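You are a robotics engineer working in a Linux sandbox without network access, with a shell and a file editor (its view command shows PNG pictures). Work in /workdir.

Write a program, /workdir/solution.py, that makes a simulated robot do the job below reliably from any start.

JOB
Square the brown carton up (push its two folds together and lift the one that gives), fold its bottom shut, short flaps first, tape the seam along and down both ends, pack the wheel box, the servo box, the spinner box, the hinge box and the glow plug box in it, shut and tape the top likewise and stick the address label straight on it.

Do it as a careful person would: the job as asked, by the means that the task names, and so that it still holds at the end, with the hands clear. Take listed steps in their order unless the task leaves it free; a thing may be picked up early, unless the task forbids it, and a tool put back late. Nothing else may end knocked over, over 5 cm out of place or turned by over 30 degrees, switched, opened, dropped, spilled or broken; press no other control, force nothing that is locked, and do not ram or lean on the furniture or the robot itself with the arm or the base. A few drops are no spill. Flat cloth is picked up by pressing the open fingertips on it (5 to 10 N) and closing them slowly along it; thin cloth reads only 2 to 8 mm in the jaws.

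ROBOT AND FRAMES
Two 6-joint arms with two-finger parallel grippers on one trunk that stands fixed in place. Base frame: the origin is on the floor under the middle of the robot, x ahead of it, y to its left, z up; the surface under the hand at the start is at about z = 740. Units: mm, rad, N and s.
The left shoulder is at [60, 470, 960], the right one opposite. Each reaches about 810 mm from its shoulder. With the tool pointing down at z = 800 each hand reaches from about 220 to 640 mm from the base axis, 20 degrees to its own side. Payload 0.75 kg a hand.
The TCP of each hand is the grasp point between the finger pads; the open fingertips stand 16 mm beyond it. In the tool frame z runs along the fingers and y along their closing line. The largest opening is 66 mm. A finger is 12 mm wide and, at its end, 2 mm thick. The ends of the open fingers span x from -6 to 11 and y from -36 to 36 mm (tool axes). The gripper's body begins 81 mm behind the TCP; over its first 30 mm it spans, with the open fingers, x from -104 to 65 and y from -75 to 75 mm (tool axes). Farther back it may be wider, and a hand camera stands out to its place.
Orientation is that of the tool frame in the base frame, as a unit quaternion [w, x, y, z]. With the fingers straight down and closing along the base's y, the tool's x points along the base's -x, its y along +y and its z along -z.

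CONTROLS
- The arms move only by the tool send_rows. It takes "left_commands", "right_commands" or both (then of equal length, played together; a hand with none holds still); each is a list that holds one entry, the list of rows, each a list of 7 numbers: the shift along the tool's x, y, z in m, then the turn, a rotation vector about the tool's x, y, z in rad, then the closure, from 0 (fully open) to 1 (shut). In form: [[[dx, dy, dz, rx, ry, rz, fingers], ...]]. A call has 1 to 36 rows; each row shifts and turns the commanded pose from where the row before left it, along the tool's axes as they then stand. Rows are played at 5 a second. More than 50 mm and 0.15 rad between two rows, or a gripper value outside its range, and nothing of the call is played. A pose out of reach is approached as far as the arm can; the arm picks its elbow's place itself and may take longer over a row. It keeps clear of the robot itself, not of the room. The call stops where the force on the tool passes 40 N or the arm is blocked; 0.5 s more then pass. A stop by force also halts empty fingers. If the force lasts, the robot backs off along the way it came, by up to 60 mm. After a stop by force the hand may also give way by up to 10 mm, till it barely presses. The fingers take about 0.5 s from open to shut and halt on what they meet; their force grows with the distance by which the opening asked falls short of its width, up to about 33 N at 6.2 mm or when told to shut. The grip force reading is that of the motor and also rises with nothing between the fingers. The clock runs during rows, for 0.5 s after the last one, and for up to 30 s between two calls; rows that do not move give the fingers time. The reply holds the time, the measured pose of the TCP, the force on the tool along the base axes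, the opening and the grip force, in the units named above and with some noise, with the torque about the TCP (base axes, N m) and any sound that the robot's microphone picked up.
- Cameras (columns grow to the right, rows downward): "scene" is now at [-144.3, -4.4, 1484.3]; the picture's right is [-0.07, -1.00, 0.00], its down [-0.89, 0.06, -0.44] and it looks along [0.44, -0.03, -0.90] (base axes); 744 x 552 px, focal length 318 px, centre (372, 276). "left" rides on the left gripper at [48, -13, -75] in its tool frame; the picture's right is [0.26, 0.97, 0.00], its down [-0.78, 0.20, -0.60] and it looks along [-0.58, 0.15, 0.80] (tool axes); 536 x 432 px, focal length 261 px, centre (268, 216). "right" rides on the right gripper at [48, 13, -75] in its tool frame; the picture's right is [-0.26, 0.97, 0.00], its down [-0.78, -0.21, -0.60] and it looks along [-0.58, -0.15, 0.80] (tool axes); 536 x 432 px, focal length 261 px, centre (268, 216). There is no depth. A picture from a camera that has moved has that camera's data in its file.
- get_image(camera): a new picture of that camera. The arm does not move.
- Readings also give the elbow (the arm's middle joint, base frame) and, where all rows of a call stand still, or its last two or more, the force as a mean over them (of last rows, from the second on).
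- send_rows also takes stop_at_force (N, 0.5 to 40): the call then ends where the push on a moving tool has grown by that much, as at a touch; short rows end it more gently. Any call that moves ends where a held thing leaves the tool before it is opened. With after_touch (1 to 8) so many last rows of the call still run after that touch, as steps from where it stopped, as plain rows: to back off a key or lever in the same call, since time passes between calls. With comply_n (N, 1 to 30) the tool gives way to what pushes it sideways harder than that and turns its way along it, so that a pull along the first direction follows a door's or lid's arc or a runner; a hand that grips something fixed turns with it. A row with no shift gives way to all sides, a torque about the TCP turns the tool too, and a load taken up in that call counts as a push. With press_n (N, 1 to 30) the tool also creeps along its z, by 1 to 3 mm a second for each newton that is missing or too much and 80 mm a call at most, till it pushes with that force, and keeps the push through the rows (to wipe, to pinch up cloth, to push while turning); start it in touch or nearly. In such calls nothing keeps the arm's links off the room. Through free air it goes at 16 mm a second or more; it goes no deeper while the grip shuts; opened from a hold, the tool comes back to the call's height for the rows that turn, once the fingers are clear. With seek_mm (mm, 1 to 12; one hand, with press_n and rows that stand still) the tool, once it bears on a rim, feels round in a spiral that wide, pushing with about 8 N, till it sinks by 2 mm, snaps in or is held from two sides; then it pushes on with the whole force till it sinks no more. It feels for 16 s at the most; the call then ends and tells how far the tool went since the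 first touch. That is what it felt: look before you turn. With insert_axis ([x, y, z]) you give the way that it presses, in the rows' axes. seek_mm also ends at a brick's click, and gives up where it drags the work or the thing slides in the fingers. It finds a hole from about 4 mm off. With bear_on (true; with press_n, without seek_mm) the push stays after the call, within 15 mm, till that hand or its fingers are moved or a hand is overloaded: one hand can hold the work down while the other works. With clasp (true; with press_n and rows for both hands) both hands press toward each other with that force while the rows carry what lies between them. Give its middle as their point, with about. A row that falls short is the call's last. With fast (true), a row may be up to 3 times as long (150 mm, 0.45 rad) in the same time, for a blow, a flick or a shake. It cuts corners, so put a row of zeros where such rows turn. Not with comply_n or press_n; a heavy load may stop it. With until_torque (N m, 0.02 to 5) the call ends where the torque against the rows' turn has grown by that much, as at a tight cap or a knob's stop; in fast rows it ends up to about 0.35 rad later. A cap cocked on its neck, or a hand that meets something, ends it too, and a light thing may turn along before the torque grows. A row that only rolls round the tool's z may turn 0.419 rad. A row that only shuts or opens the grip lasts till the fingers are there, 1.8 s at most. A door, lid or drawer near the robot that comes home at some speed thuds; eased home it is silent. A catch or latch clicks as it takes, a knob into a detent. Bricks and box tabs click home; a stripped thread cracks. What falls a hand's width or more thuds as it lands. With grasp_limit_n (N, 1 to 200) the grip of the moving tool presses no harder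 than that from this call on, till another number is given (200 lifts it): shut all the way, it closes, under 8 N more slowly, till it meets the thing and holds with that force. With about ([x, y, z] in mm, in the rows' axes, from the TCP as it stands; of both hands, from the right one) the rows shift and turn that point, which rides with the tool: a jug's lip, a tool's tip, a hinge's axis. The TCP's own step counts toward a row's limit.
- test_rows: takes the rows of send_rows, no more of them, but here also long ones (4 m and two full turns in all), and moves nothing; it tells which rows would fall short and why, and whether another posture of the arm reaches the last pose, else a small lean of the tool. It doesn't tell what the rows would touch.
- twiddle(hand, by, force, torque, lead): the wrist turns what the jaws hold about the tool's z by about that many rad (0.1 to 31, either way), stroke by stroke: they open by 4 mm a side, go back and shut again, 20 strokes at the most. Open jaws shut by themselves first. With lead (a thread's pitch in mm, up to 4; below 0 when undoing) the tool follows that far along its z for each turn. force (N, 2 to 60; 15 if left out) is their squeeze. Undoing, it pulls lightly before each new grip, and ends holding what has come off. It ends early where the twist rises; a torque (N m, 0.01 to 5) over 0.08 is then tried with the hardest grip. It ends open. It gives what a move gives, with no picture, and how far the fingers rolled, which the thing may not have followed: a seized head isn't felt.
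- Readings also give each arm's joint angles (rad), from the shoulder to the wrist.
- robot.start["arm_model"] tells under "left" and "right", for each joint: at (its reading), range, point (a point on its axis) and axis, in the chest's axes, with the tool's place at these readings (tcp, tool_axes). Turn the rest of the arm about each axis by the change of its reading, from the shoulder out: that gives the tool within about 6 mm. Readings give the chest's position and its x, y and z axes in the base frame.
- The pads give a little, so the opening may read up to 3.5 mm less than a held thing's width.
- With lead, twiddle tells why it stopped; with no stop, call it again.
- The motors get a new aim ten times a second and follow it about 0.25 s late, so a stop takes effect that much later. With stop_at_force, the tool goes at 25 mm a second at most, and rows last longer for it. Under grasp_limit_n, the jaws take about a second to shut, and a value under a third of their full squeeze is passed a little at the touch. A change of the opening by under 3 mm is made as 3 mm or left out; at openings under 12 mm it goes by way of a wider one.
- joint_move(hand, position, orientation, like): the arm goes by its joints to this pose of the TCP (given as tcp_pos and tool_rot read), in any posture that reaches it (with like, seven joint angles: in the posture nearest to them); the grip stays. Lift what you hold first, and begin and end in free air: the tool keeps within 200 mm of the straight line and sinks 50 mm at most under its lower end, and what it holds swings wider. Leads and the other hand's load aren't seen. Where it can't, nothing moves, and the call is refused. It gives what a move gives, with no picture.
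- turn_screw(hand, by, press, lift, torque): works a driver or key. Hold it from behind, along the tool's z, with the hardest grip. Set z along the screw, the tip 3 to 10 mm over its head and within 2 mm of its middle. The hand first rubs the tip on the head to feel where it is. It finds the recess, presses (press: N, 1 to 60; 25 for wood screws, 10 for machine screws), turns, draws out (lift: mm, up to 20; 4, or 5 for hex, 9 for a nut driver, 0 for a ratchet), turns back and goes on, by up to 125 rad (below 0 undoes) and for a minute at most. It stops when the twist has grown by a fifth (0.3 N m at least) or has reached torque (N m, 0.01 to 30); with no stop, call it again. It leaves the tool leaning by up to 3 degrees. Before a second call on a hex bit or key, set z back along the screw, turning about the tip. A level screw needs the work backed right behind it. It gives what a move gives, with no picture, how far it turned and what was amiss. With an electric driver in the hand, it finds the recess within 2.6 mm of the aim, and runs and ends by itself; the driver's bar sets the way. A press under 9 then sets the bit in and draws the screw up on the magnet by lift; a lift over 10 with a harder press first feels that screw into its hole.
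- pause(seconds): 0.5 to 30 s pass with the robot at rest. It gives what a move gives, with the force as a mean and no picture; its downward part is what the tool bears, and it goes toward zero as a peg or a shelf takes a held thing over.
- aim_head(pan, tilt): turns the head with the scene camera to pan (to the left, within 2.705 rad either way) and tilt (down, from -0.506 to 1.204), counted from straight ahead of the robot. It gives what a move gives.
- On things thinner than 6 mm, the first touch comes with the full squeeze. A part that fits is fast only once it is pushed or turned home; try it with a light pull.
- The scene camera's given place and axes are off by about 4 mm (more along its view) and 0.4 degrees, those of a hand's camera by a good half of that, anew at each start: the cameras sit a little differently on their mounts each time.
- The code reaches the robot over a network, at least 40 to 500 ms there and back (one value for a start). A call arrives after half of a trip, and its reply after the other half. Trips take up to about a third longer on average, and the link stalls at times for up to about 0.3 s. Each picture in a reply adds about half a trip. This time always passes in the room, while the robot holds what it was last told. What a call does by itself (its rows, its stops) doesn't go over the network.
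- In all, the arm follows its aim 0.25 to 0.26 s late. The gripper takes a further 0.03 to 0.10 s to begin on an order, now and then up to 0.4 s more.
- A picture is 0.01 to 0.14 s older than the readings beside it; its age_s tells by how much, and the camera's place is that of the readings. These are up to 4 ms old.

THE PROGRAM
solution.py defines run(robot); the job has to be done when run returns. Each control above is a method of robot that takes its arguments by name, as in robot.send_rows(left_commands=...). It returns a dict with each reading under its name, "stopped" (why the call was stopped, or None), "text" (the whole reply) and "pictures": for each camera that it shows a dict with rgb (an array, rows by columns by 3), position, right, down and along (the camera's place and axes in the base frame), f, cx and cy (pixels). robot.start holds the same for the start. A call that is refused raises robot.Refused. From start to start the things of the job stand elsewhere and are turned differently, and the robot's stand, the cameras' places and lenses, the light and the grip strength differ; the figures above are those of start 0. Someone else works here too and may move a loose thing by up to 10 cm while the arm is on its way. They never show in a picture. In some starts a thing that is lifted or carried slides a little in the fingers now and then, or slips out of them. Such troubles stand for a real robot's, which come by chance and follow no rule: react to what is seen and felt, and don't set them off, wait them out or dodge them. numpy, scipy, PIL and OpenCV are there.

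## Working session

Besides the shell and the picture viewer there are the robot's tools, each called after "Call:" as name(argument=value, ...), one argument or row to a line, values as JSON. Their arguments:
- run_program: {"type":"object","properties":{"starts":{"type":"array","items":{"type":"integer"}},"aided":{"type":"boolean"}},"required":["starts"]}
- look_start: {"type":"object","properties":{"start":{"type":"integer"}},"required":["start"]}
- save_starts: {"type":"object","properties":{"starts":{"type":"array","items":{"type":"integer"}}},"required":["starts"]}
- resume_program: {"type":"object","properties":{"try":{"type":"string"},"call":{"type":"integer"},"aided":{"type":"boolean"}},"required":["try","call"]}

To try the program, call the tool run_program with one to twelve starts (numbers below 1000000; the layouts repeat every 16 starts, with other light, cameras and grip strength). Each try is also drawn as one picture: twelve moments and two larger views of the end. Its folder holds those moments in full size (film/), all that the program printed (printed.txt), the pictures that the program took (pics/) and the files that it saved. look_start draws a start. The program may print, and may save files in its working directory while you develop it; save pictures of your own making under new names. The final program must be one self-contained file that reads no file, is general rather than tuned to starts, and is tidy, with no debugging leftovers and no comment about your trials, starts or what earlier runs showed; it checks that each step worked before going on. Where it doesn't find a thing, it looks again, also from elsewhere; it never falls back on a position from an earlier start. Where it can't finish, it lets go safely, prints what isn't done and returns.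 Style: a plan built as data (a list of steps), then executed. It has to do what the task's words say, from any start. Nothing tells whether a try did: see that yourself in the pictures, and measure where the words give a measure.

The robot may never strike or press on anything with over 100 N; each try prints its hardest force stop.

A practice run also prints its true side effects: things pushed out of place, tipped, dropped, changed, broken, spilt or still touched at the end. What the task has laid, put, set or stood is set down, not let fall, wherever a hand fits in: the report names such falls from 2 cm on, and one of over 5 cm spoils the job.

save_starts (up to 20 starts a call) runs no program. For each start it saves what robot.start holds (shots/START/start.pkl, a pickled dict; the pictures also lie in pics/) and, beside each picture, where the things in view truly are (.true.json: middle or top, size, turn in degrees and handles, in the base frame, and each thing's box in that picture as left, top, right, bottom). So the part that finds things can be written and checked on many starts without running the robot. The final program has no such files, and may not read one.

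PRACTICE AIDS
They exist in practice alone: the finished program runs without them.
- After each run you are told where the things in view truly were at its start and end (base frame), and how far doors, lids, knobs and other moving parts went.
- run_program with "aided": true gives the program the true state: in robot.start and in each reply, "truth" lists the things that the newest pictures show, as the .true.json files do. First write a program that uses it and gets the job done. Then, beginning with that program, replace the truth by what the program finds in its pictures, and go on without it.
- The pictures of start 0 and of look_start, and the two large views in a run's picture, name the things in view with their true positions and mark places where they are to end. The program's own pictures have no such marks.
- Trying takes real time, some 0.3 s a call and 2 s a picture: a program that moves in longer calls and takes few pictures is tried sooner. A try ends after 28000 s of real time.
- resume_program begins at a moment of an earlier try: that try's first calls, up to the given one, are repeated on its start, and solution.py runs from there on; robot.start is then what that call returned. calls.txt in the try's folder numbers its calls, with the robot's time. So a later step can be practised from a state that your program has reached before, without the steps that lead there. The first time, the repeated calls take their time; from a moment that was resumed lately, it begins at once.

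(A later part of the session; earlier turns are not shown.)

```bash
cd /workdir; (time tools/dryall) 2>&1 | tail -30; cat dev/x25.py; cat dev/x4.py
```

```text
##### 9 mat (415, -35) gun [ 384. -546. 0.2]
17 way grasp_of_a_box l {quarter: 2} cost 9.3 slack 0.42 q5 0.71 q3 1.37 {wall: -4}
25 way work_with_the_label r {side: 1, facing: 1, tilt: 28, swerve: -15} cost 9.6 slack 0.18 q5 0.42 q3 1.34 {}
 sim 654s cpu 18s
##### 10 mat (515, -135) gun [ 473. -575. -0.]
2 way push_on_the_folds r {facing: 1, skew: -15, offset: -34} cost 10.5 slack 0.52 q5 0.73 q3 1.83 {label: -2}
3 way push_on_the_folds r {facing: 1, skew: -15, offset: -34} cost 10.5 slack 0.52 q5 0.73 q3 1.83 {label: -2}
15 way grasp_of_a_box l {quarter: 0} cost 9.4 slack 0.31 q5 1.24 q3 0.97 {carton: -10}
25 way work_with_the_label r {side: 1, facing: 1, tilt: 28, swerve: -15} cost 12.7 slack 0.08 q5 0.39 q3 0.99 {}
 sim 694s cpu 18s
##### 11 mat (415, -85) gun [ 362. -543. 0.1]
25 way work_with_the_label r {side: 1, facing: 1, tilt: 28, swerve: -15} cost 9.5 slack 0.18 q5 0.44 q3 1.34 {}
 sim 666s cpu 18s
##### 12 mat (515, -85) gun [ 466. -527. 0.]
16 way carrying_aside l {quarter: 3, pitch: 48, skew: 0, side: 0, spot: ([566., 355., -2.])} cost 11.4 slack 0.22 q5 0.33 q3 1.19 {}
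25 way work_with_the_label r {side: 1, facing: 1, tilt: 28, swerve: -15} cost 13.5 slack 0.08 q5 0.32 q3 0.99 {}
 sim 705s cpu 18s
##### 13 mat (415, -85) gun [ 362. -543. 0.1]
25 way work_with_the_label r {side: 1, facing: 1, tilt: 28, swerve: -15} cost 9.5 slack 0.18 q5 0.44 q3 1.34 {}
 sim 650s cpu 16s
##### 14 mat (515, -35) gun [ 468. -486. 0.1]
25 way work_with_the_label r {side: 1, facing: 1, tilt: 28, swerve: -15} cost 13.6 slack 0.08 q5 0.32 q3 0.99 {}
 sim 664s cpu 17s
##### 15 mat (465, 15) gun [ 412. -443. 0.1]
25 way work_with_the_label r {side: 1, facing: 1, tilt: 28, swerve: -15} cost 9.6 slack 0.18 q5 0.37 q3 1.34 {}
 sim 652s cpu 17s

real	2m44.488s
user	5m20.373s
sys	0m0.748s
_mv=Body.move
def _m(self,routes,speed=150,widths=None,dwell=0):
    n=max(len(r) if isinstance(r,list) else 1 for r in routes.values())
    if n<8: return _mv(self,routes,speed,widths,dwell)
    a=self.right; self.wait(4); self.look(a); nose=apply(self.gun,NOSE); p=a.goal
    for k in range(1,9):
        _mv(self,{a:turned(p,rad(2.5*k)*self.gun[:3,1],nose)},60); self.look(a)
    raise SystemError
Body.move=_m
TRIES=1
def experiment(cell,number): steps(cell,number,number+1)
def peek(cell,arm,eye,target):
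    eye,target=apply(cell.carton.frame,eye),apply(cell.carton.frame,target); az=yaw_of(target-eye)
    try:
        if cell.visit({arm:[cell.camera_at(arm,eye,target,az+r) for r in(0,PI,.5,-.5,2.5,-2.5,1.5,-1.5)]},{arm:66}): cell.look(arm)
        else: log('no peek',eye)
        cell.park(arm)
    except Trouble: pass
def experiment(cell,number):
    if not steps(cell,number,LAST) or LAST<99: return
    peek(cell,cell.left,(290,-20,110),(110,0,10)); peek(cell,cell.right,(-260,70,130),(-110,0,10))
```

```bash
cd /workdir; cat dev/harness.py; cat tools/guns; tools/guns 093 096 104 112 2>&1 | cut -c1-170 | head -100
```

```text
# ================= development harness =================
import pickle, builtins, base64, traceback, zlib, time, sys, types
np.set_printoptions(precision=1, suppress=True, linewidth=200)
def log(*a):
    with open('out.txt','a') as f: builtins.print(*a,file=f)
def register():
    m=sys.modules.setdefault('sol',types.ModuleType('sol'))
    for k,v in list(globals().items()):
        if isinstance(v,type) and v.__module__ in('<run_path>','__main__','sol'): v.__module__='sol'; setattr(m,k,v)
class Spy:
    def __init__(s,robot): s.r=robot; s.start=robot.start; s.Refused=robot.Refused; s.n=0; s.truth={}; s.k=0; s.t=0; s.step=''; s.last=robot.start
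    def __getattr__(s,name):
        f=getattr(s.r,name)
        def g(**kw):
            r=f(**kw)
            if name!='test_rows': s.n+=1
            if 't' in r: s.t=r['t']; s.last=r
            if name=='get_image': s.truth={t['name']:t for t in r.get('truth',[])}; s.pic=r['pictures'][kw['camera']]
            extra=[l for l in r['text'].split('\n') if not l.startswith(('t:','left_','right_','left joints','right joints','chest','head','stops so','taken'))]
            if extra and name!='test_rows': log('     TEXT',s.n,[e[:200] for e in extra])
            return r
        return g
VERB=[1]
_play=Body.play
def _p(self,tracks,widths=None):
    goals={a:a.true(t[-1]) for a,t in tracks.items()}
    try: _play(self,tracks,widths)
    finally:
      if VERB[0]: log(f'    m {self.robot.n:3d} {self.robot.t:4.0f}s',*[f"{a.side[0]}{g[:3,3].round().astype(int)} e{a.at[:3,3]-g[:3,3]} {deg(gap(a.at,g)[1]):.1f} F{vec(*self.robot.last[a.side+'_ft_force']).round().astype(int)} w{a.width} g{self.robot.last[a.side+'_grasp_force']:.0f}" for a,g in goals.items()])
Body.play=_p
_choose=Body.choose
def _c(self,action,**details):
    ways=_choose(self,action,**details); width,obstacles,make=action.width,self.obstacles(*action.touched),action.make
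    for a,w in ways.items():
        g=self.gaps(a,w.track,width,obstacles,ways[self.other(a)].track if len(ways)>1 else [self.other(a).aim])
        log('   way',make.__name__,a.side[0],{k:(plan_of(v).round() if np.ndim(v)==2 else v) for k,v in w.option.items()},'cost %.1f'%w.cost,'slack %.2f q5 %.2f q3 %.2f'%(a.slack(w.track),np.abs(w.track[:,4]).min(),w.track[:,2].min()),{k:round(v) for k,v in g.items() if v<12 and k!='bench'})
    return ways
Body.choose=_c
def truth_line(T):
    s=' '.join(''.join(w[0] for w in n.split()[2:])+'='+str(int(t['now'])) for n,t in sorted(T.items()) if 'now' in t and 'brown' in n)
    for n in('brown carton','brown carton inside'):
        if n in T: s+=f" {n[-3:]}{T[n].get('centre') or T[n].get('top')} {T[n]['yaw']} {T[n].get('tilt')}"
    return s
_look=Cell.look
def _l(self,arm=None):
    v=_look(self,arm); r=self.robot; r.k+=1; p=r.pic; cam=arm.side if arm else 'scene'
    if hasattr(r,'r') and r.step!='survey the bench' or not arm:
        f=f'v{r.k:03d}{cam[0]}'; cv2.imwrite(f+'.png',p['rgb'][:,:,::-1],[cv2.IMWRITE_PNG_COMPRESSION,1])
        pickle.dump(dict(pose=v.pose,f=p['f'],cx=p['cx'],cy=p['cy'],balls=v.balls,screens=v.screens,grey=self.greys.get(cam),truth=r.truth,step=r.step,call=r.n,mat=self.mat,at=[a.at for a in self.arms],grasp=[a.grasp for a in self.arms],
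            carton=self.carton and (self.carton.stance,self.carton.plan,self.carton.corner,self.carton.flaps)),open(f+'.pkl','wb'))
        log('    look',f,r.n,truth_line(r.truth) if not arm else '')
    return v
Cell.look=_l
_see=Cell.see_carton
def _s(self,*o):
    c=_see(self,*o); log('   carton',c.stance,c.plan[:2].round(),'az %.0f corner %.0f'%(deg(c.plan[2]),deg(c.corner)),deg(c.flaps).round(),'sup %.2f'%c.support); return c
Cell.see_carton=_s
_init=Trouble.__init__
def _t(self,*a): log('  TROUBLE',*a); _init(self,*a)
Trouble.__init__=_t
def save(cell,name,number=0):
    r=cell.robot; cell.robot=None; register()
    d=cell.doubtful; cell.doubtful=None if d is None else d.astype('u1')
    pickle.dump((r.n,number,r.k,cell),open(f'state_{name}.pkl','wb')); cell.robot=r; cell.doubtful=d
def begin(robot):
    if not STATE: return Cell(robot),0
    register(); S=robot.start; states=[pickle.loads(zlib.decompress(base64.b64decode(e[1]))) for e in STATE]
    def off(i):
        if 'right_tcp_pos' in S: return sum(norm(a.read_pose[:3,3]-S[a.side+'_tcp_pos']) for a in states[i][3].arms)
        return sum(abs(STATE[i][0].get(c,0)-p['f']) for c,p in (S.get('pictures') or {}).items())
    robot.n,number,robot.k,cell=states[min(range(len(states)),key=off)]; cell.robot=robot
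    if cell.doubtful is not None: cell.doubtful=np.float32(cell.doubtful)
    for k,v in dict(trail=[],attempt=0,label_on_top=None,gun_place=cell.gun).items(): cell.__dict__.setdefault(k,v)
    for a in cell.arms:
        if not hasattr(a,'grasp'): a.hold(None)
        a.__dict__.setdefault('force',np.zeros(3))
    return cell,number
def steps(cell,first,last=99):
    for number,step in list(enumerate(PLAN))[first:last]:
        r=cell.robot; r.step=step.name; log(f'== {number} {step.name} (call {r.n}, {r.t:.0f}s, cpu {time.process_time():.0f})')
        def check(*a,step=step):
            ok=step.check(*a)
            if not ok: log('  CHECK FAILED',step.name)
            return ok
        amiss=carry_out(cell,step._replace(check=check))
        if amiss: log('GAVE UP',step.name,amiss); let_go(cell)
        if amiss and step.needed: return False
        save(cell,f'{number+1:02d}',number+1)
    log('END',cell.robot.n,'%.0fs'%cell.robot.t); return True
def experiment(cell,number): steps(cell,number,LAST)
def run(robot):
    try: experiment(*begin(Spy(robot)))
    except Exception: log(traceback.format_exc())
_cal=calibrate
def calibrate(*a):
    r=_cal(*a); log('   agreeing',r[2],'head',r[1]['scene'][:3],deg(r[1]['scene'][3:])); return r
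#!/usr/bin/env python3
import sys,glob,re
for run in sys.argv[1:]:
  for d in sorted(glob.glob(f'/workdir/runs/{int(run):03d}_start*')):
    try: t=open(d+'/out.txt').read()
    except Exception: continue
    for part in t.split('way work_with_the_gun')[1:]:
        o=part.split('\n')[0]; part=part.split('\n==')[0]
        g=[l for l in part.split('\n') if re.search(r' r\[.* w(19|2\d)\.\d g[1-4]\d',l)]
        if not g: continue
        tw=re.search(r'gun \(array\(\[(.*?)\]\), array\(\[(.*?)\]',part)
        print(d[-11:],re.sub(r"[a-z':{}]",'',o.split('} ')[0])[2:],'c'+o.split('cost ')[1][:4],re.search(r'r\[.*?\] e\[.*?\]',g[0]).group(0),re.search(r'w\S+ g\d+$',g[0]).group(0),'SLIP '+re.search(r'row \d+',part).group(0) if 'left the tool' in part else '',tw and ('z%5.1f twist %5.1f'%(float(tw.group(1).split(',')[2]),float(tw.group(2).split(',')[1]))))
093_start65  37,  0,  10 c13.7 r[ 418 -570  764] e[ 2.1 -0.5 -1. ] w21.8 g31  z-26.9 twist   7.0
093_start65  37,  0,  10 c15.6 r[ 424 -577  764] e[ 2.3  0.1 -0.9] w21.8 g30  z-27.0 twist   7.1
093_start66  30,  9,  10 c15.2 r[ 408 -544  770] e[ 1.6 -2.  -0.5] w23.3 g33  z -7.9 twist   0.4
093_start66  37,  5,  10 c16.4 r[ 413 -556  766] e[ 2.9 -0.8  0.4] w22.2 g33  z -5.1 twist  -0.5
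093_start68  30,  5,  10 c13.4 r[ 517 -617  768] e[ 5.2  1.3 -1.1] w22.4 g27  z-11.7 twist   2.2
093_start68  37,  0,  10 c15.9 r[ 517 -617  764] e[ 1.6  0.9 -2.7] w21.6 g27  z  4.0 twist  -0.8
093_start71  37,  9,  30 c16.9 r[ 397 -498  769] e[ 4.4 -0.4  1.6] w21.8 g33  z -4.5 twist  -2.0
093_start71  37,  5,  30 c19.3 r[ 398 -499  766] e[-0.   3.6 -2.8] w22.3 g33  z-15.5 twist   3.2
093_start72  30,  9,  10 c15.1 r[ 453 -527  770] e[ 0.4 -1.8  0.4] w22.3 g33  z -3.8 twist  -1.1
093_start72  37,  5,  10 c18.2 r[ 462 -530  766] e[4.6 0.7 3.1] w22.0 g33  z -6.6 twist  -1.1
093_start73  30,  5,  10 c13.9 r[ 426 -532  768] e[2.2 0.5 2.1] w22.2 g33  z -7.7 twist  -1.4
093_start73  37,  0,  10 c15.4 r[ 426 -542  764] e[ 2.2 -0.3 -2. ] w21.9 g33  z-10.6 twist   1.5
093_start74  30,  9,  10 c14.2 r[ 516 -580  770] e[ 2.5 -1.4  0.9] w23.2 g33  z-13.6 twist   1.8
093_start74  37,  9,  10 c18.5 r[ 515 -587  769] e[ 1.  -1.  -1.6] w23.5 g33  z -9.3 twist   1.2
093_start75  37,  5,  30 c15.7 r[ 399 -545  766] e[ 0.5 -0.7 -2.6] w22.7 g24  z-20.4 twist   5.4
093_start75  37,  5,  10 c18.0 r[ 408 -551  766] e[ 2.2 -1.2  0.8] w22.6 g24  z-28.1 twist   6.6
093_start76  30,  9,  30 c19.3 r[ 503 -534  770] e[ 2.  -0.   0.1] w22.2 g33  z -0.3 twist  -2.8
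093_start76  37,  9,  10 c20.5 r[ 506 -542  769] e[ 5.6 -0.7  1.4] w21.8 g33  z -7.5 twist  -0.9
093_start77  37,  5,  30 c15.8 r[ 399 -542  766] e[ 1.3 -1.6 -3.7] w22.5 g27  z-13.4 twist  -0.4
093_start77  37,  5,  10 c17.8 r[ 405 -547  766] e[ 2.1 -3.  -0.6] w22.2 g26  z-33.2 twist   8.2
093_start78  30,  9,  30 c19.1 r[ 511 -492  770] e[2.4 0.6 0.5] w23.7 g23  z-43.7 twist  11.5
096_start80  30,  5,  10 c16.4 r[ 348 -682  768] e[ 0.3  1.2 -1.4] w22.7 g22  z-40.2 twist  11.3
096_start80  37,  0,  10 c21.8 r[ 348 -683  764] e[-1.6  0.5 -2.3] w21.8 g21  z-40.4 twist  12.9
096_start80  37,  0,  10 c21.6 r[ 348 -679  764] e[ 0.7 -0.2 -1.8] w22.0 g21  z-45.6 twist  14.1
096_start80  37,  0,  10 c21.3 r[ 349 -679  764] e[ 0.1  0.1 -1.3] w21.8 g21  z-46.4 twist  14.2
096_start83  37,  9,  30 c18.2 r[ 448 -499  769] e[ 1.3 -0.3 -1.3] w22.8 g33  z -7.7 twist   0.2
096_start83  37,  9,  30 c19.9 r[ 451 -503  769] e[ 3.4  1.  -0.4] w22.5 g32  z-19.7 twist   3.3
096_start84  30,  5,  10 c13.5 r[ 518 -610  768] e[ 0.6 -0.5 -0.5] w22.6 g22 SLIP row 6 None
096_start84  30,  0,  10 c13.2 r[ 512 -614  765] e[ 3.9  0.5 -0.5] w21.9 g20  z-29.4 twist   8.9
096_start85  30,  0,  10 c13.8 r[ 392 -634  765] e[ 2.6 -0.4 -1.6] w21.9 g27  z -1.8 twist  -0.8
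096_start86  37,  9,  10 c15.6 r[ 488 -659  769] e[ 3.1 -0.9  0.5] w22.9 g32  z -7.1 twist   1.6
096_start86  37,  9,  10 c17.8 r[ 487 -671  769] e[ 3.1 -1.9  0.1] w23.2 g32  z -3.5 twist   0.4
096_start87  37,  9,  30 c16.8 r[ 398 -499  769] e[ 1.8 -0.3 -1.7] w23.0 g32  z-12.7 twist   2.1
096_start87  37,  5,  30 c19.4 r[ 404 -502  766] e[ 1.4  5.7 -2. ] w22.2 g32  z  1.9 twist  -1.8
096_start88  30,  9,  10 c15.6 r[ 455 -527  770] e[ 2.2 -1.6 -1.5] w22.5 g33  z -7.7 twist   0.0
096_start88  37,  5,  10 c18.4 r[ 461 -535  766] e[ 0.8 -0.9  0.6] w22.2 g33  z -1.7 twist  -1.9
096_start89  30,  5,  10 c13.9 r[ 429 -529  768] e[ 1.8 -0.3 -2.2] w22.4 g33  z -3.1 twist  -0.5
096_start89  37,  0,  10 c15.5 r[ 436 -541  764] e[ 2.3 -1.9  1.4] w21.7 g33  z -0.2 twist  -1.8
096_start95  37,  9,  30 c21.6 r[ 451 -441  769] e[3.5 0.1 0.5] w23.5 g26  z-29.3 twist   6.4
096_start95  37,  9,  30 c23.0 r[ 456 -444  769] e[3.7 0.6 1.5] w23.5 g26 SLIP row 18 None
04_start100  37,  0,  10 c12.9 r[ 527 -607  767] e[ 5.  -1.1  3.7] w21.7 g32  z  4.2 twist  -3.7
04_start100  44,  0,  10 c14.4 r[ 531 -611  765] e[ 1.5 -2.2 -1.6] w21.7 g32  z  8.4 twist  -3.4
04_start101  37,  0,  10 c12.7 r[ 400 -631  767] e[ 2.3 -3.5  1.3] w21.9 g22  z -3.6 twist  -0.6
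04_start101  44,  0,  10 c14.3 r[ 404 -642  765] e[ 2.1  0.8 -0.1] w21.9 g22  z -4.2 twist  -0.2
04_start102  37,  9,  10 c15.2 r[ 504 -664  772] e[ 3.5 -2.7  4.1] w22.0 g33 SLIP row 10 None
04_start102  37,  5,  10 c13.5 r[ 468 -704  769] e[ 3.7 -3.1  0.5] w22.0 g32  z  8.9 twist  -3.9
04_start102  44,  9,  10 c17.5 r[ 501 -671  770] e[ 3.4 -2.7  4.3] w22.0 g32  z  4.7 twist  -4.2
04_start104  37,  9,  10 c15.3 r[ 460 -528  772] e[ 1.1 -0.8 -0.4] w23.0 g33  z -3.9 twist  -1.4
04_start104  44,  9,  30 c19.5 r[ 464 -528  770] e[ 2.9 -0.1  0.8] w23.0 g33  z-12.5 twist   1.6
04_start106  37,  9,  10 c14.7 r[ 524 -582  772] e[3.1 0.4 1.4] w22.6 g32  z  0.4 twist  -3.3
04_start106  44,  9,  10 c16.4 r[ 522 -591  770] e[ 3.   0.3 -1.8] w22.6 g31  z -3.6 twist  -1.0
04_start108  44,  9,  30 c18.3 r[ 506 -533  770] e[2.7 0.3 1.5] w21.9 g33  z  3.1 twist  -4.3
04_start108  44,  9,  30 c19.0 r[ 507 -536  770] e[1.1 0.5 0.4] w21.9 g33  z  6.5 twist  -4.8
04_start110  37,  9,  30 c18.8 r[ 519 -490  772] e[ 1.9 -0.9 -0.5] w23.4 g32  z  7.7 twist  -4.3
104_start96  37,  0,  10 c13.1 r[ 358 -676  767] e[ 0.9  0.5 -2.3] w22.0 g22  z -4.8 twist   0.5
104_start96  37,  0,  10 c17.9 r[ 362 -680  767] e[ 2.  -1.2  2.2] w21.8 g22  z -3.4 twist  -1.6
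104_start97  37,  0,  10 c13.3 r[ 430 -566  767] e[ 2.5  0.9 -1.7] w21.9 g32  z  6.4 twist  -2.6
104_start97  44,  0,  10 c14.9 r[ 430 -570  765] e[2.9 0.  1.5] w21.6 g32  z  0.8 twist  -1.9
104_start98  37,  5,  10 c14.6 r[ 414 -540  769] e[ 2.8  0.2 -0.4] w22.6 g33  z -2.0 twist  -0.9
104_start98  44,  0,  30 c15.7 r[ 413 -549  765] e[0.8 2.6 1.9] w21.7 g34  z  1.2 twist  -1.8
104_start99  37,  9,  30 c17.2 r[ 463 -494  772] e[1.3 1.1 2.1] w22.6 g33  z -1.5 twist  -2.5
104_start99  44,  9,  30 c17.4 r[ 464 -502  770] e[ 1.7  0.2 -1.6] w22.6 g33  z  1.5 twist  -2.4
12_start128  37,  0,  10 c13.1 r[ 359 -676  767] e[ 1.5 -1.   0.1] w21.6 g31  z  5.1 twist  -2.0
12_start128  37,  0,  10 c18.2 r[ 363 -678  767] e[ 2.   0.2 -1.2] w21.6 g31  z  5.4 twist  -1.8
12_start129  37,  0,  10 c13.2 r[ 431 -567  767] e[ 4.3 -0.4  3.9] w21.6 g30  z -1.5 twist  -2.1
12_start129  44,  0,  10 c15.5 r[ 431 -576  765] e[4.  0.8 2.6] w21.6 g30  z -2.0 twist  -1.5
12_start130  37,  5,  10 c14.9 r[ 414 -545  769] e[ 4.6 -0.8 -2.3] w22.5 g20  z-15.8 twist   4.3
12_start131  44,  9,  30 c16.7 r[ 463 -493  770] e[ 3.5  0.3 -0.1] w22.6 g34  z  2.2 twist  -3.2
12_start131  44,  9,  30 c17.6 r[ 459 -503  770] e[0.4 0.6 0.1] w21.8 g33  z  1.0 twist  -2.4
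12_start134  37,  9,  10 c15.4 r[ 502 -660  772] e[ 4.5 -4.1  2.3] w23.0 g33  z -0.8 twist  -2.0
12_start134  44,  9,  10 c18.2 r[ 500 -672  770] e[ 1.9 -2.1 -1.7] w22.7 g33  z  7.0 twist  -3.0
12_start136  44,  5,  30 c15.3 r[ 462 -525  768] e[ 2.1 -2.3 -2.1] w22.6 g32  z -9.0 twist   1.8
12_start138  37,  9,  10 c14.6 r[ 520 -582  772] e[ 2.7 -2.3 -1.3] w22.1 g29  z 11.5 twist  -4.9
12_start138  44,  9,  30 c17.3 r[ 527 -587  770] e[2.7 0.9 0.3] w22.1 g29  z  7.1 twist  -4.3
12_start139  44,  0,  30 c15.1 r[ 409 -540  765] e[ 1.3  0.3 -0.4] w21.8 g33  z  0.8 twist  -0.9
12_start139  44,  0,  30 c17.5 r[ 411 -543  765] e[ 2.1  2.  -0.1] w21.6 g33  z  3.3 twist  -1.9
12_start140  44,  9,  30 c18.4 r[ 512 -536  770] e[4.3 0.7 4.2] w22.4 g33 SLIP row 10 None
12_start140  37,  5,  10 c13.0 r[ 498 -580  769] e[ 2.5 -0.9  1.3] w22.1 g33  z  4.1 twist  -4.2
12_start140  44,  9,  30 c22.3 r[ 508 -539  770] e[ 2.4 -0.1 -1.6] w22.1 g32  z  7.4 twist  -4.6
12_start141  44,  0,  30 c14.9 r[ 414 -536  765] e[ 3.  -1.5  1.1] w21.6 g33  z -3.2 twist  -2.2
12_start141  44,  0,  30 c16.0 r[ 412 -548  765] e[ 4.1 -2.2 -4.9] w21.9 g33  z -0.8 twist  -1.3
12_start142  37,  9,  30 c19.0 r[ 517 -489  772] e[ 1.9  0.  -1.1] w23.4 g34  z  8.0 twist  -4.6
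12_start142  44,  9,  30 c19.7 r[ 521 -500  770] e[ 1.5 -0.6 -1.1] w23.4 g33  z 11.2 twist  -5.9
12_start143  44,  9,  30 c20.6 r[ 461 -441  770] e[1.6 2.3 0.5] w23.5 g21  z-22.0 twist   3.8
12_start143  44,  9,  30 c21.3 r[ 467 -442  770] e[ 0.9  1.2 -2.9] w23.7 g21  z-36.6 twist   9.3
```

```bash
cd /workdir; cat src/40_cell.py src/50_carton.py | cut -c1-140 | head -420
```

```text
# ---------------------------------------------------------------- the robot with what it knows of the bench

HEAD_PAN, HEAD_TILT = -0.1, 0.9

# From where (x, y, z) a hand's camera looks at which point (x, y) of the mat, y toward the arm's own side, and
# the camera's roll in degrees. They differ so that every joint's zero shows.
OUTLOOKS = [(-110, 150, 290, 30, 50, -160), (-180, 330, 310, -90, 200, -140), (-40, 340, 230, -90, 90, -70),
            (-170, 190, 240, -10, 80, -50), (-130, 190, 280, -40, 190, 50), (-110, 120, 300, -50, 30, 80),
            (-170, 350, 270, 10, 200, 70), (-30, 380, 280, 10, 30, 120)]


class Cell(Body):
    """Looks for the things of the job and remembers where they are."""

    def __init__(self, robot):
        super().__init__(robot)
        self.mounts = {arm: View(robot.start['pictures'][arm.side], arm).mount for arm in self.arms}
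        self.head_errors = np.zeros(6)
        self.greys = {}
        self.doubtful = self.mat = self.carton = self.gun = self.gun_place = self.label = self.label_on_top = None
        self.boxes = {}  # those on the bench: frame and size as they lie
        self.attempt = 0  # how often the present step has failed

    @property
    def taping_place(self):
        """Where the right arm can run the gun over the carton, clear of the leaflet and of the bench's front edge."""
        return vec(np.clip(380, self.mat[0, 3] - 85, self.mat[0, 3] - 20), -92, rad(140))

    @property
    def packing_place(self):
        """Where the left arm can reach all over the carton's floor."""
        x, shoulder = np.clip(355, self.mat[0, 3] - 85, self.mat[0, 3] - 20), self.left.shoulder
        return vec(x, shoulder[1] - np.sqrt(540 ** 2 - (x - shoulder[0]) ** 2), rad(67))

    def leaflet(self, thickness):
        return block((0, -210, 0), (thickness, 210, 320), self.mat @ pose((LEAFLET_FOOT, 20, 0), rot_y(0.42)))

    def surroundings(self):
        known = super().surroundings()
        if self.mat is not None:
            known['leaflet'] = self.leaflet(80)
            known['wall'] = block((275, -1500, 0), (600, 1500, 1500), self.mat)
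            known['side table'] = block((-400, -1400, 0), (300, -660, 110), self.mat)
        if self.carton:
            known['carton'] = self.carton.bounds
        if self.gun is not None and self.right.held != 'tape gun':
            known['gun handle'] = block((-58, -12, -GUN_HEIGHT), (80, 12, 18), self.gun)
            known['gun head'] = block((76, -46, -GUN_HEIGHT), (250, 82, 27), self.gun)
        if self.label is not None:
            known['feeder'] = block(FEEDER[0, 0], FEEDER[0, -1], self.label)
            known['label'] = block(-LABEL_HALF - Z, LABEL_HALF + Z, self.label)
        for name, (frame, lie) in self.boxes.items():
            if name != self.left.held:
                known[name] = block(lie * (-0.5, -0.5, 0), lie * (0.5, 0.5, 1), frame)
        return known

    def look(self, arm=None):
        """A view from an arm's camera, or from the head."""
        camera, self.trail = arm.side if arm else 'scene', []
        picture = self.call('get_image', camera=camera)['pictures'][camera]
        centres, radii = zip(*(each.balls(each.joints) for each in self.arms))
        view = View(picture, arm, (np.vstack(centres), np.concatenate(radii)))
        if self.mat is not None:
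            view.screens = (STAND, self.leaflet(20))
        if not arm:
            view.pose = view.placed(self.head_errors)
            view.doubtful = view.doubtful if self.doubtful is None else self.doubtful
        return view.balance(self.greys[camera]) if camera in self.greys else view

    def camera_at(self, arm, eye, target, roll):
        """The tool pose from which the hand's camera looks at a target."""
        return pose(eye, tool_axes(target - eye, y=heading(roll))) @ inverse(self.mounts[arm])

    def park(self, *arms):
        """Takes empty hands up and to the sides, out of the head's view of the bench."""
        spots = {arm: [pose((330, -arm.sign * 420, 1080), tool_axes(-Z, x=x)) for x in (-X, arm.sign * Y, X)]
                 for arm in arms or self.arms if not arm.held and gap(arm.goal, pose((330, -arm.sign * 420, 1080)))[0] > 5}
        self.visit(spots)

    def hands_are_clear(self):
        return all(not arm.held and min(self.gaps(arm, arm.joints[None], None, self.obstacles(), ()).values()) > 30
                   for arm in self.arms)

    def find(self, name, finder, arm, near):
        """What a finder makes of the head's view; failing that, with the hands out of the way; failing that, of an
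        arm's views from several sides of a point."""
        def views():
            yield self.look()
            self.park()
            yield self.look()
            toward = yaw_of(arm.shoulder - near)
            for turn in (0, 0.8, -0.8):
                eye = near + 130 * heading(toward + turn) + 300 * Z
                if not arm.held and self.visit({arm: [self.camera_at(arm, eye, near, toward + turn + roll)
                                                      for roll in (PI, 2, -2, 0)]}, {arm: FULL_OPENING}):
                    yield self.look(arm)

        for view in views():
            found = finder(view)
            if found is not None:
                return found
        raise Trouble(f'the {name} is not to be seen')

    def see_carton(self, *others):
        """Finds the carton, which is about as it is taken to be, or in one of some other states."""
        self.carton = self.find('carton', lambda view: find_carton(view, (self.carton, *others)),
                                self.right, self.carton.base[:3, 3])
        return self.carton

    def carton_stays(self):
        """Whether the carton is still where it was last seen; if not, it is found again."""
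        seen = self.carton.fitted(self.look())
        distance, angle = gap(seen.frame, self.carton.frame)
        if seen.support > 0.55 and distance < 7 and angle < 0.07:
            return True
        self.park()
        self.see_carton()
        return False

    def box_in(self, view, name, region):
        if self.carton:
            view.doubtful = np.maximum(view.doubtful, view.covered_by(self.carton.shape, 3))
        return find_box(view, name, region, self.mat)

    def see_box(self, name, view=None):
        region = self.mat @ pose((60, 200, 0)), (260, 420)
        self.boxes[name] = (view and self.box_in(view, name, region)) or self.find(
            name, lambda seen: self.box_in(seen, name, region), self.left, apply(self.mat, (0, 380, 0)))

    def see_gun(self):
        def anywhere(view):
            found = (find_gun(view, (self.mat @ pose((60, y, 0)), (230, 170))) for y in (-440, -600, -250, -60))
            return next((frame for frame in found if frame is not None), None)

        self.gun = self.find('tape gun', anywhere, self.right, apply(self.mat, (90, -440, 0)))

    def see_label(self):
        region = self.mat @ pose((120, -320, 0)), (170, 100)
        self.label = self.find('label', lambda view: find_label(view, region), self.right, region[0][:3, 3])

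    def approach(self, action, stays=None, **details):
        """Swings to the start of the best ways and looks whether the thing to be handled (the carton, unless another
        look is given) stays where it was. Plans anew if not. Returns the ways, with their runs brought up to date."""
        for _ in range(3):
            ways, self.trail = self.choose(action, **details), []
            self.swing(ways, dict.fromkeys(ways, action.width))
            if (stays or self.carton_stays)():
                if any(gap(arm.goal, way.run[0])[0] > 30 for arm, way in ways.items()):
                    self.swing(ways, dict.fromkeys(ways, action.width))
                ways = {arm: way._replace(run=action.make(self, arm, **way.option)) for arm, way in ways.items()}
                if all(arm.ways(way.run) for arm, way in ways.items()):
                    return ways
        raise Trouble(f'the {action.touched[0]} keeps turning up elsewhere')


def survey(cell):
    """Finds the mat and the flat carton, and calibrates the cameras and arms by them."""
    for arm in cell.arms:
        cell.anchor(arm)
    cell.call('aim_head', pan=HEAD_PAN, tilt=HEAD_TILT)
    cell.park()
    scene = cell.look()
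    cell.greys['scene'] = bench_grey([scene])
    cell.mat = find_mat(scene.balance(cell.greys['scene']))
    cell.carton = Carton('lying', plan_of(cell.mat), FLAT)
    if cell.carton.sought(scene).support < 0.5:
        raise Trouble('the flat carton is not to be seen')
    cell.carton = cell.carton.sought(scene)
    views = []
    for x, y, z, to_x, to_y, roll in OUTLOOKS:
        x = max(x, 235 - cell.mat[0, 3])  # nearer than that, a hand would meet its own shoulder
        spots = {arm: [cell.camera_at(arm, apply(cell.mat, (x, -arm.sign * y, z)),
                                      apply(cell.mat, (to_x, -arm.sign * to_y, 0)), -arm.sign * rad(roll))]
                 for arm in cell.arms}
        views += [cell.look(arm) for arm in cell.visit(spots)]
    for arm in cell.arms:
        cell.greys[arm.side] = bench_grey([view for view in views if view.arm is arm])
    views = [scene] + [view.balance(cell.greys[view.arm.side]) for view in views]
    cell.mat, errors, agreeing = calibrate(views, cell.mat, cell.carton.plan)
    if agreeing['scene'] < 80 or min(agreeing[arm.side] for arm in cell.arms) < 400:
        raise Trouble('the cameras do not agree on the mat')
    cell.head_errors = errors['scene']
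    for arm in cell.arms:
        arm.errors = errors[arm.side]
    cell.park()


def find_things(cell):
    """Finds the things of the job, and notes what else looks like card to the head."""
    scene = cell.look()
    cell.see_carton()
    for name in BOXES:
        cell.see_box(name, scene)
    cell.see_gun()
    cell.gun_place = cell.gun
    cell.see_label()
    drawings = (cardlike(scene) > 0.3) & (scene.covered_by(cell.carton.shape, 4) == 0)
    drawings &= scene.covered_by(apply(cell.leaflet(20)[0], SIGNS * cell.leaflet(20)[1])[None]) > 0
    cell.doubtful = np.float32(cv2.dilate(np.uint8(drawings), np.ones((7, 7), np.uint8)))
# ---------------------------------------------------------------- squaring the carton up

TIP = vec(2.5, 0, 17)  # the middle of the shut fingertips in the tool frame
PUSH = 30  # the force reading in N at which the folds are pressed together hard enough
CREASE = 8.0  # how high the right fingertip has to push on its fold

# The angle at the left fold, how far the tips press in (inf: by the whole push), the share of the sideways shift, speed.
OPENING = [(2, -8, 0, 40), (2, -8, 0, 40), (2, np.inf, 0, 25), (2, np.inf, 0, 25), (17, np.inf, 0, 40),
           (17, np.inf, 0, 40), (25, 9, 0, 80), (35, 5, 0, 80), (45, 3, 0, 80), (60, 2, 0.4, 80), (75, 2, 0.9, 80),
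           (90, 2, 1, 80)]
# Card springs back, so it is then bent on past square by raising the left fold about the bottom right one.
OVERBENDING = [0, 10, 20, 30, 40, 46]
# The way back: the angle, how far up the hands go, how far out, and how far out if the carton is wedged between them.
RELEASING = [(40, 0, 0, 0), (30, 0, 0, 0), (20, 0, 0, 4), (10, 0, 0, 9), (2, -4, 3, 15), (0, 6, 20, 26),
             (0, 46, 50, 50)]


def opening_keys(carton):
    start = deg(carton.corner)
    return OPENING if start < 8 else [(start, -8, 0, 40), (start, 6, 0, 30)] + [k for k in OPENING if k[0] > start + 5]


@motion(BOTH, 0, shared=choices(offset=(0, -18, 18, -34, 34)), facing=(1, -1), skew=(0, -15, 15))
def push_on_the_folds(cell, arm, offset, skew, facing, level=0, deepest=12, wedged=1):
    """The shut hands feel for the bench beside the folds, push the folds together, raise the right one and bend the
    carton on. The level corrects a hand's height; deepest is how far the tips press in."""
    carton = cell.carton
    frame = carton.base @ pose((0, (WIDTH * np.cos(carton.corner) - LENGTH) / 2, 0))
    shift = np.clip(apply(frame, LENGTH / 2 * Y)[1] - max(-85, cell.mat[1, 3] - 70), -50, 110)

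    def tip(left, right):
        y, z, tilt = left if arm is cell.left else right
        along = rot_z(rad(skew)) @ vec(0, arm.sign * np.sin(rad(tilt)), -np.cos(rad(tilt)))
        return frame @ tool_at(vec(offset, y, z + level), tool_axes(along, x=facing * heading(rad(skew))),
                               TIP + 2 * arm.sign * facing * Y)

    def opened(angle, press, share):
        press = min(press, deepest)
        fold = vec(-share * shift - WIDTH * np.cos(rad(angle)), CARD + WIDTH * np.sin(rad(angle)))
        push = press * unit(vec(LENGTH - share * shift, CARD) - fold) + (0, 2 * (angle < 20))
        return tip((LENGTH - share * shift - press, np.interp(angle, (17, 30, 45), (3.2, 6, 11)),
                    np.interp(angle, (60, 90), (31, 43))), (*(fold + push), np.interp(angle, (45, 90), (40, 55))))

    def bent(angle, up=0, least=0, most=0):
        out = least + wedged * (most - least)
        return tip((LENGTH * np.cos(rad(angle)) + 1.5 + out - shift, LENGTH * np.sin(rad(angle)) + 17.5 + up,
                    np.interp(angle, (0, 20), (45, 60))), (-1.5 - out - shift, WIDTH + 4.5 + 0.6 * up, 60))

    side, rise = -WIDTH * np.cos(carton.corner) - 12, WIDTH * np.sin(carton.corner)
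    rise *= carton.corner > rad(8)
    heights = [(60, 60 + rise), (8, 8), (-8, -6), (12, 34 + rise), (9, 18 + rise)]
    run = [tip((LENGTH + 12, left, 31), (side, right, 40)) for left, right in heights]
    run += [opened(*key[:3]) for key in opening_keys(carton)]
    return run + [bent(angle) for angle in OVERBENDING] + [bent(*key) for key in RELEASING]


def square_up(cell):
    """The carton gives only if it is pushed firmly and at the height of its creases, to a millimetre or two."""
    def revise(arm, **changes):
        option = {**ways[arm].option, **changes}
        ways[arm] = ways[arm]._replace(option=option, run=push_on_the_folds.make(cell, arm, **option))

    def excess():
        return gap(left.at, right.at)[0] - gap(left.goal, right.goal)[0]

    def raise_right(by):
        revise(right, level=ways[right].option['level'] + by)

    def play(first, last, dwell=0):
        cell.move(legs(ways, first, last), speeds[first:last], dwell=dwell)
        return last

    def height(arm):
        return apply(arm.at, TIP + 2 * arm.sign * ways[arm].option['facing'] * Y)[2] - BENCH

    if cell.attempt:
        make_room(cell)
    (left, right), ways = cell.arms, cell.approach(push_on_the_folds)
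    speeds = [80, 80, 25, 60, 60] + [key[3] for key in opening_keys(cell.carton)] + [50, 50, 50, 70, 70, 70]
    done = play(1, 3, dwell=2)
    floor = {arm: height(arm) for arm in cell.arms}
    for arm in cell.arms:
        log('   touch', floor[arm])
        revise(arm, level=np.clip(floor[arm] - 2.2, -10, 8))
    done = play(done, 5, dwell=1)
    raise_right(right.goal[2, 3] - right.at[2, 3])
    if cell.carton.corner < rad(8):
        for _ in range(4):
            done = play(done, 7, dwell=1) - 1
            low = floor[right] + CREASE - height(right)
            if abs(low) < 0.6:
                break
            raise_right(0.8 * low)
        deepest, missing = 0, 12
        while missing > 3 and deepest < 24:
            deepest += missing / 3
            for arm in cell.arms:
                revise(arm, deepest=deepest)
            done = play(done, 8, dwell=1) - 1
            missing = PUSH + 1.5 * cell.attempt - max(norm(left.force), norm(right.force))
            raise_right(np.clip(0.8 * (floor[right] + CREASE - height(right)), -0.5, 2))
        done = play(done, 14)
        log('   excess', excess())
        if excess() > 26:
            cell.move({arm: way.run[12:4:-1] + [shifted(way.run[k], (-25 if arm is right else 12) * Y) for k in (5, 0)]
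                       for arm, way in ways.items()}, speed=60)
            raise Trouble('the carton does not give')
    play(done, len(speeds))
    cell.wait(16)
    for arm in cell.arms:
        revise(arm, wedged=ramp(excess(), 7, 16))
    middle = np.mean([apply(way.run[-2], TIP) for way in ways.values()], 0)
    middle -= ways[left].option['offset'] * cell.carton.base[:3, 0]
    cell.carton = Carton('lying', (*middle[:2], cell.carton.plan[2]), rad(86))
    cell.move(legs(ways, len(speeds)), speed=85)


def is_squared(cell):
    return cell.see_carton(*(cell.carton.but(corner=corner) for corner in (1.9, 1.1, 0.7, 0.35, FLAT))).corner > rad(72)


@motion('right', 0, facing=(1, -1), tilt=(0, -12), turn=(0, 90))
def nudge_of_the_flat_carton(cell, _, offset, travel, facing, tilt, turn):
    axes = tool_axes(np.tan(rad(tilt)) * Y - Z, x=facing * heading(rad(turn)))
    edge = -(LENGTH + WIDTH) / 2 - 2 - 7 * bool(turn)
    return [cell.carton.base @ tool_at(vec(offset, edge + y, z), axes, TIP)
            for y, z in ((-12, 70), (-12, 4), (travel, 4), (travel - 10, 70))]


def nudged(carton, offset, travel):
    """The flat carton after a push on its right edge, some way from the middle."""
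    share = travel / (offset ** 2 + 120 ** 2)
    return carton.but(plan=plan_of(carton.base @ pose(120 ** 2 * share * Y, rot_z(offset * share))))


def needed_nudge(cell):
    """The push that gives both hands room at the flat carton's folds, or None if they have it."""
    def cost(nudge):
        supposed = cell.supposing(boxes={}, carton=nudged(cell.carton, **nudge))
        return supposed.weigh(push_on_the_folds)[0] + nudge['travel'] / 15 + 40 * max(0, -supposed.carton.plan[2] - 0.05)

    if cell.carton.corner > FLAT or cost({'offset': 0, 'travel': 0}) < 22:
        return None
    return min((nudge for _, nudge in choices(offset=(-90, -45, 0), travel=(40, 70, 100))), key=cost)


def nudge_carton(cell, nudge):
    ways = cell.approach(nudge_of_the_flat_carton, **nudge)
    cell.move(legs(ways, 1, 2), speed=80)
    cell.settle(cell.right)
    cell.move(legs(ways, 2), speed=[50, 120])
    cell.carton = nudged(cell.carton, **nudge)
    cell.park()
    cell.see_carton()


# ---------------------------------------------------------------- moving the carton

@motion('right', 44, tilt=(15, 25, 35), lag=(10, 17), swerve=(20, 10, 30), facing=(1, -1))
def lift_by_the_flap(cell, _, tilt, lag, swerve, facing):
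    """The hand pinches the upper flap at the lying carton's mouth and tips it up about its far lower edge.
    It drags that edge to its place once the mouth is above the robot's stand, and before the carton passes over it."""
    carton, place = cell.carton, cell.taping_place
    side = WIDTH / 2 * heading(carton.corner)
    edge, pinch = side + vec(0, CARD, -126), -side + vec(10, -CARD / 2, 110)
    first, last = apply(carton.frame, edge), apply(carton.but(stance='bottom up', plan=place).frame, edge)
    last -= 7 * heading(place[2] - PI / 2)  # the flap bends, and lets the carton run ahead

    def raised(angle, lift):
        share = ramp(angle, 28, 60)
        yaw = rot_z(carton.plan[2] + share * (place[2] - PI / 2 - carton.plan[2]))
        held = tool_at(first + share * (last - first) + lift * Z, yaw @ rot_y(rad(angle)) @ LYING, edge)
        hand = yaw @ rot_y(rad(np.clip(angle, tilt, 90 - lag)))
        return pose(apply(held, pinch), hand @ tool_axes(heading(rad(swerve)), y=facing * Z))

    grasp, end = raised(0, 0), raised(90, 0)
    return ([shifted(grasp, -50 * grasp[:3, 2]), grasp]
            + [raised(angle, 9 - 6 * ramp(angle, 60, 90)) for angle in range(10, 91, 10)]
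            + [end, shifted(end, 30 * Z), shifted(end, 30 * Z - 35 * end[:3, 2])])


def stand_up(cell):
    if cell.carton.stance != 'lying':
        return shift_carton(cell, cell.taping_place)
    arm, ways = cell.right, cell.approach(lift_by_the_flap)
    cell.move(legs(ways, 1, 2), speed=80)
    cell.pinch('flap', {arm: 12}, 11)
    cell.move(legs(ways, 2, -2), speed=[130] * 9 + [50])
    cell.carton = cell.carton.but(stance='bottom up', plan=cell.taping_place, flaps=(0, 0, 0, 0))
    cell.grip({arm: lift_by_the_flap.width})
    cell.move(legs(ways, -2))


def stands_at(cell, place):
    return norm(cell.carton.plan[:2] - place[:2]) < 22 and abs(wrap(cell.carton.plan[2] - place[2])) < rad(9)


def is_stood_up(cell):
    fallen = cell.carton.but(stance='lying', plan=cell.carton.plan - (0, 0, PI / 2))
    return cell.see_carton(*[fallen] * (cell.carton.stance != 'lying')).stance != 'lying' and stands_at(cell, cell.taping_place)


@motion(BOTH, 40, shared=choices(tilt=(0, 12, 22)), facing=(1, -1), lean=(0, 15, -15, 30, -30))
def carry_by_the_flaps(cell, arm, place, tilt, facing, lean):
    """Both hands pinch the upright short flaps and slide the carton to a place."""
    def pinch(frame, up=0):
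        along = -Z - np.tan(rad(lean)) * Y + np.tan(rad(tilt)) * arm.sign * X
        axes = rot_z(cell.carton.corner - PI / 2) @ tool_axes(along, y=facing * X)
        return frame @ pose((-arm.sign * (LENGTH + CARD) / 2, 0, 108 + up), axes)

    first, last = cell.carton.frame, cell.carton.but(plan=place).frame
    return ([pinch(first, 55), pinch(first)] + [pinch(blend(first, last, k / 4), 4) for k in range(5)]
            + [pinch(last), pinch(last, 55)])


def shift_carton(cell, place):
    ways = cell.approach(carry_by_the_flaps, place=place)
    cell.move(legs(ways, 1, 2), speed=100)
    cell.pinch('flaps', dict.fromkeys(cell.arms, 10), 9)
    cell.move(legs(ways, 2, -1), speed=80)
    cell.carton = cell.carton.but(plan=place)
```

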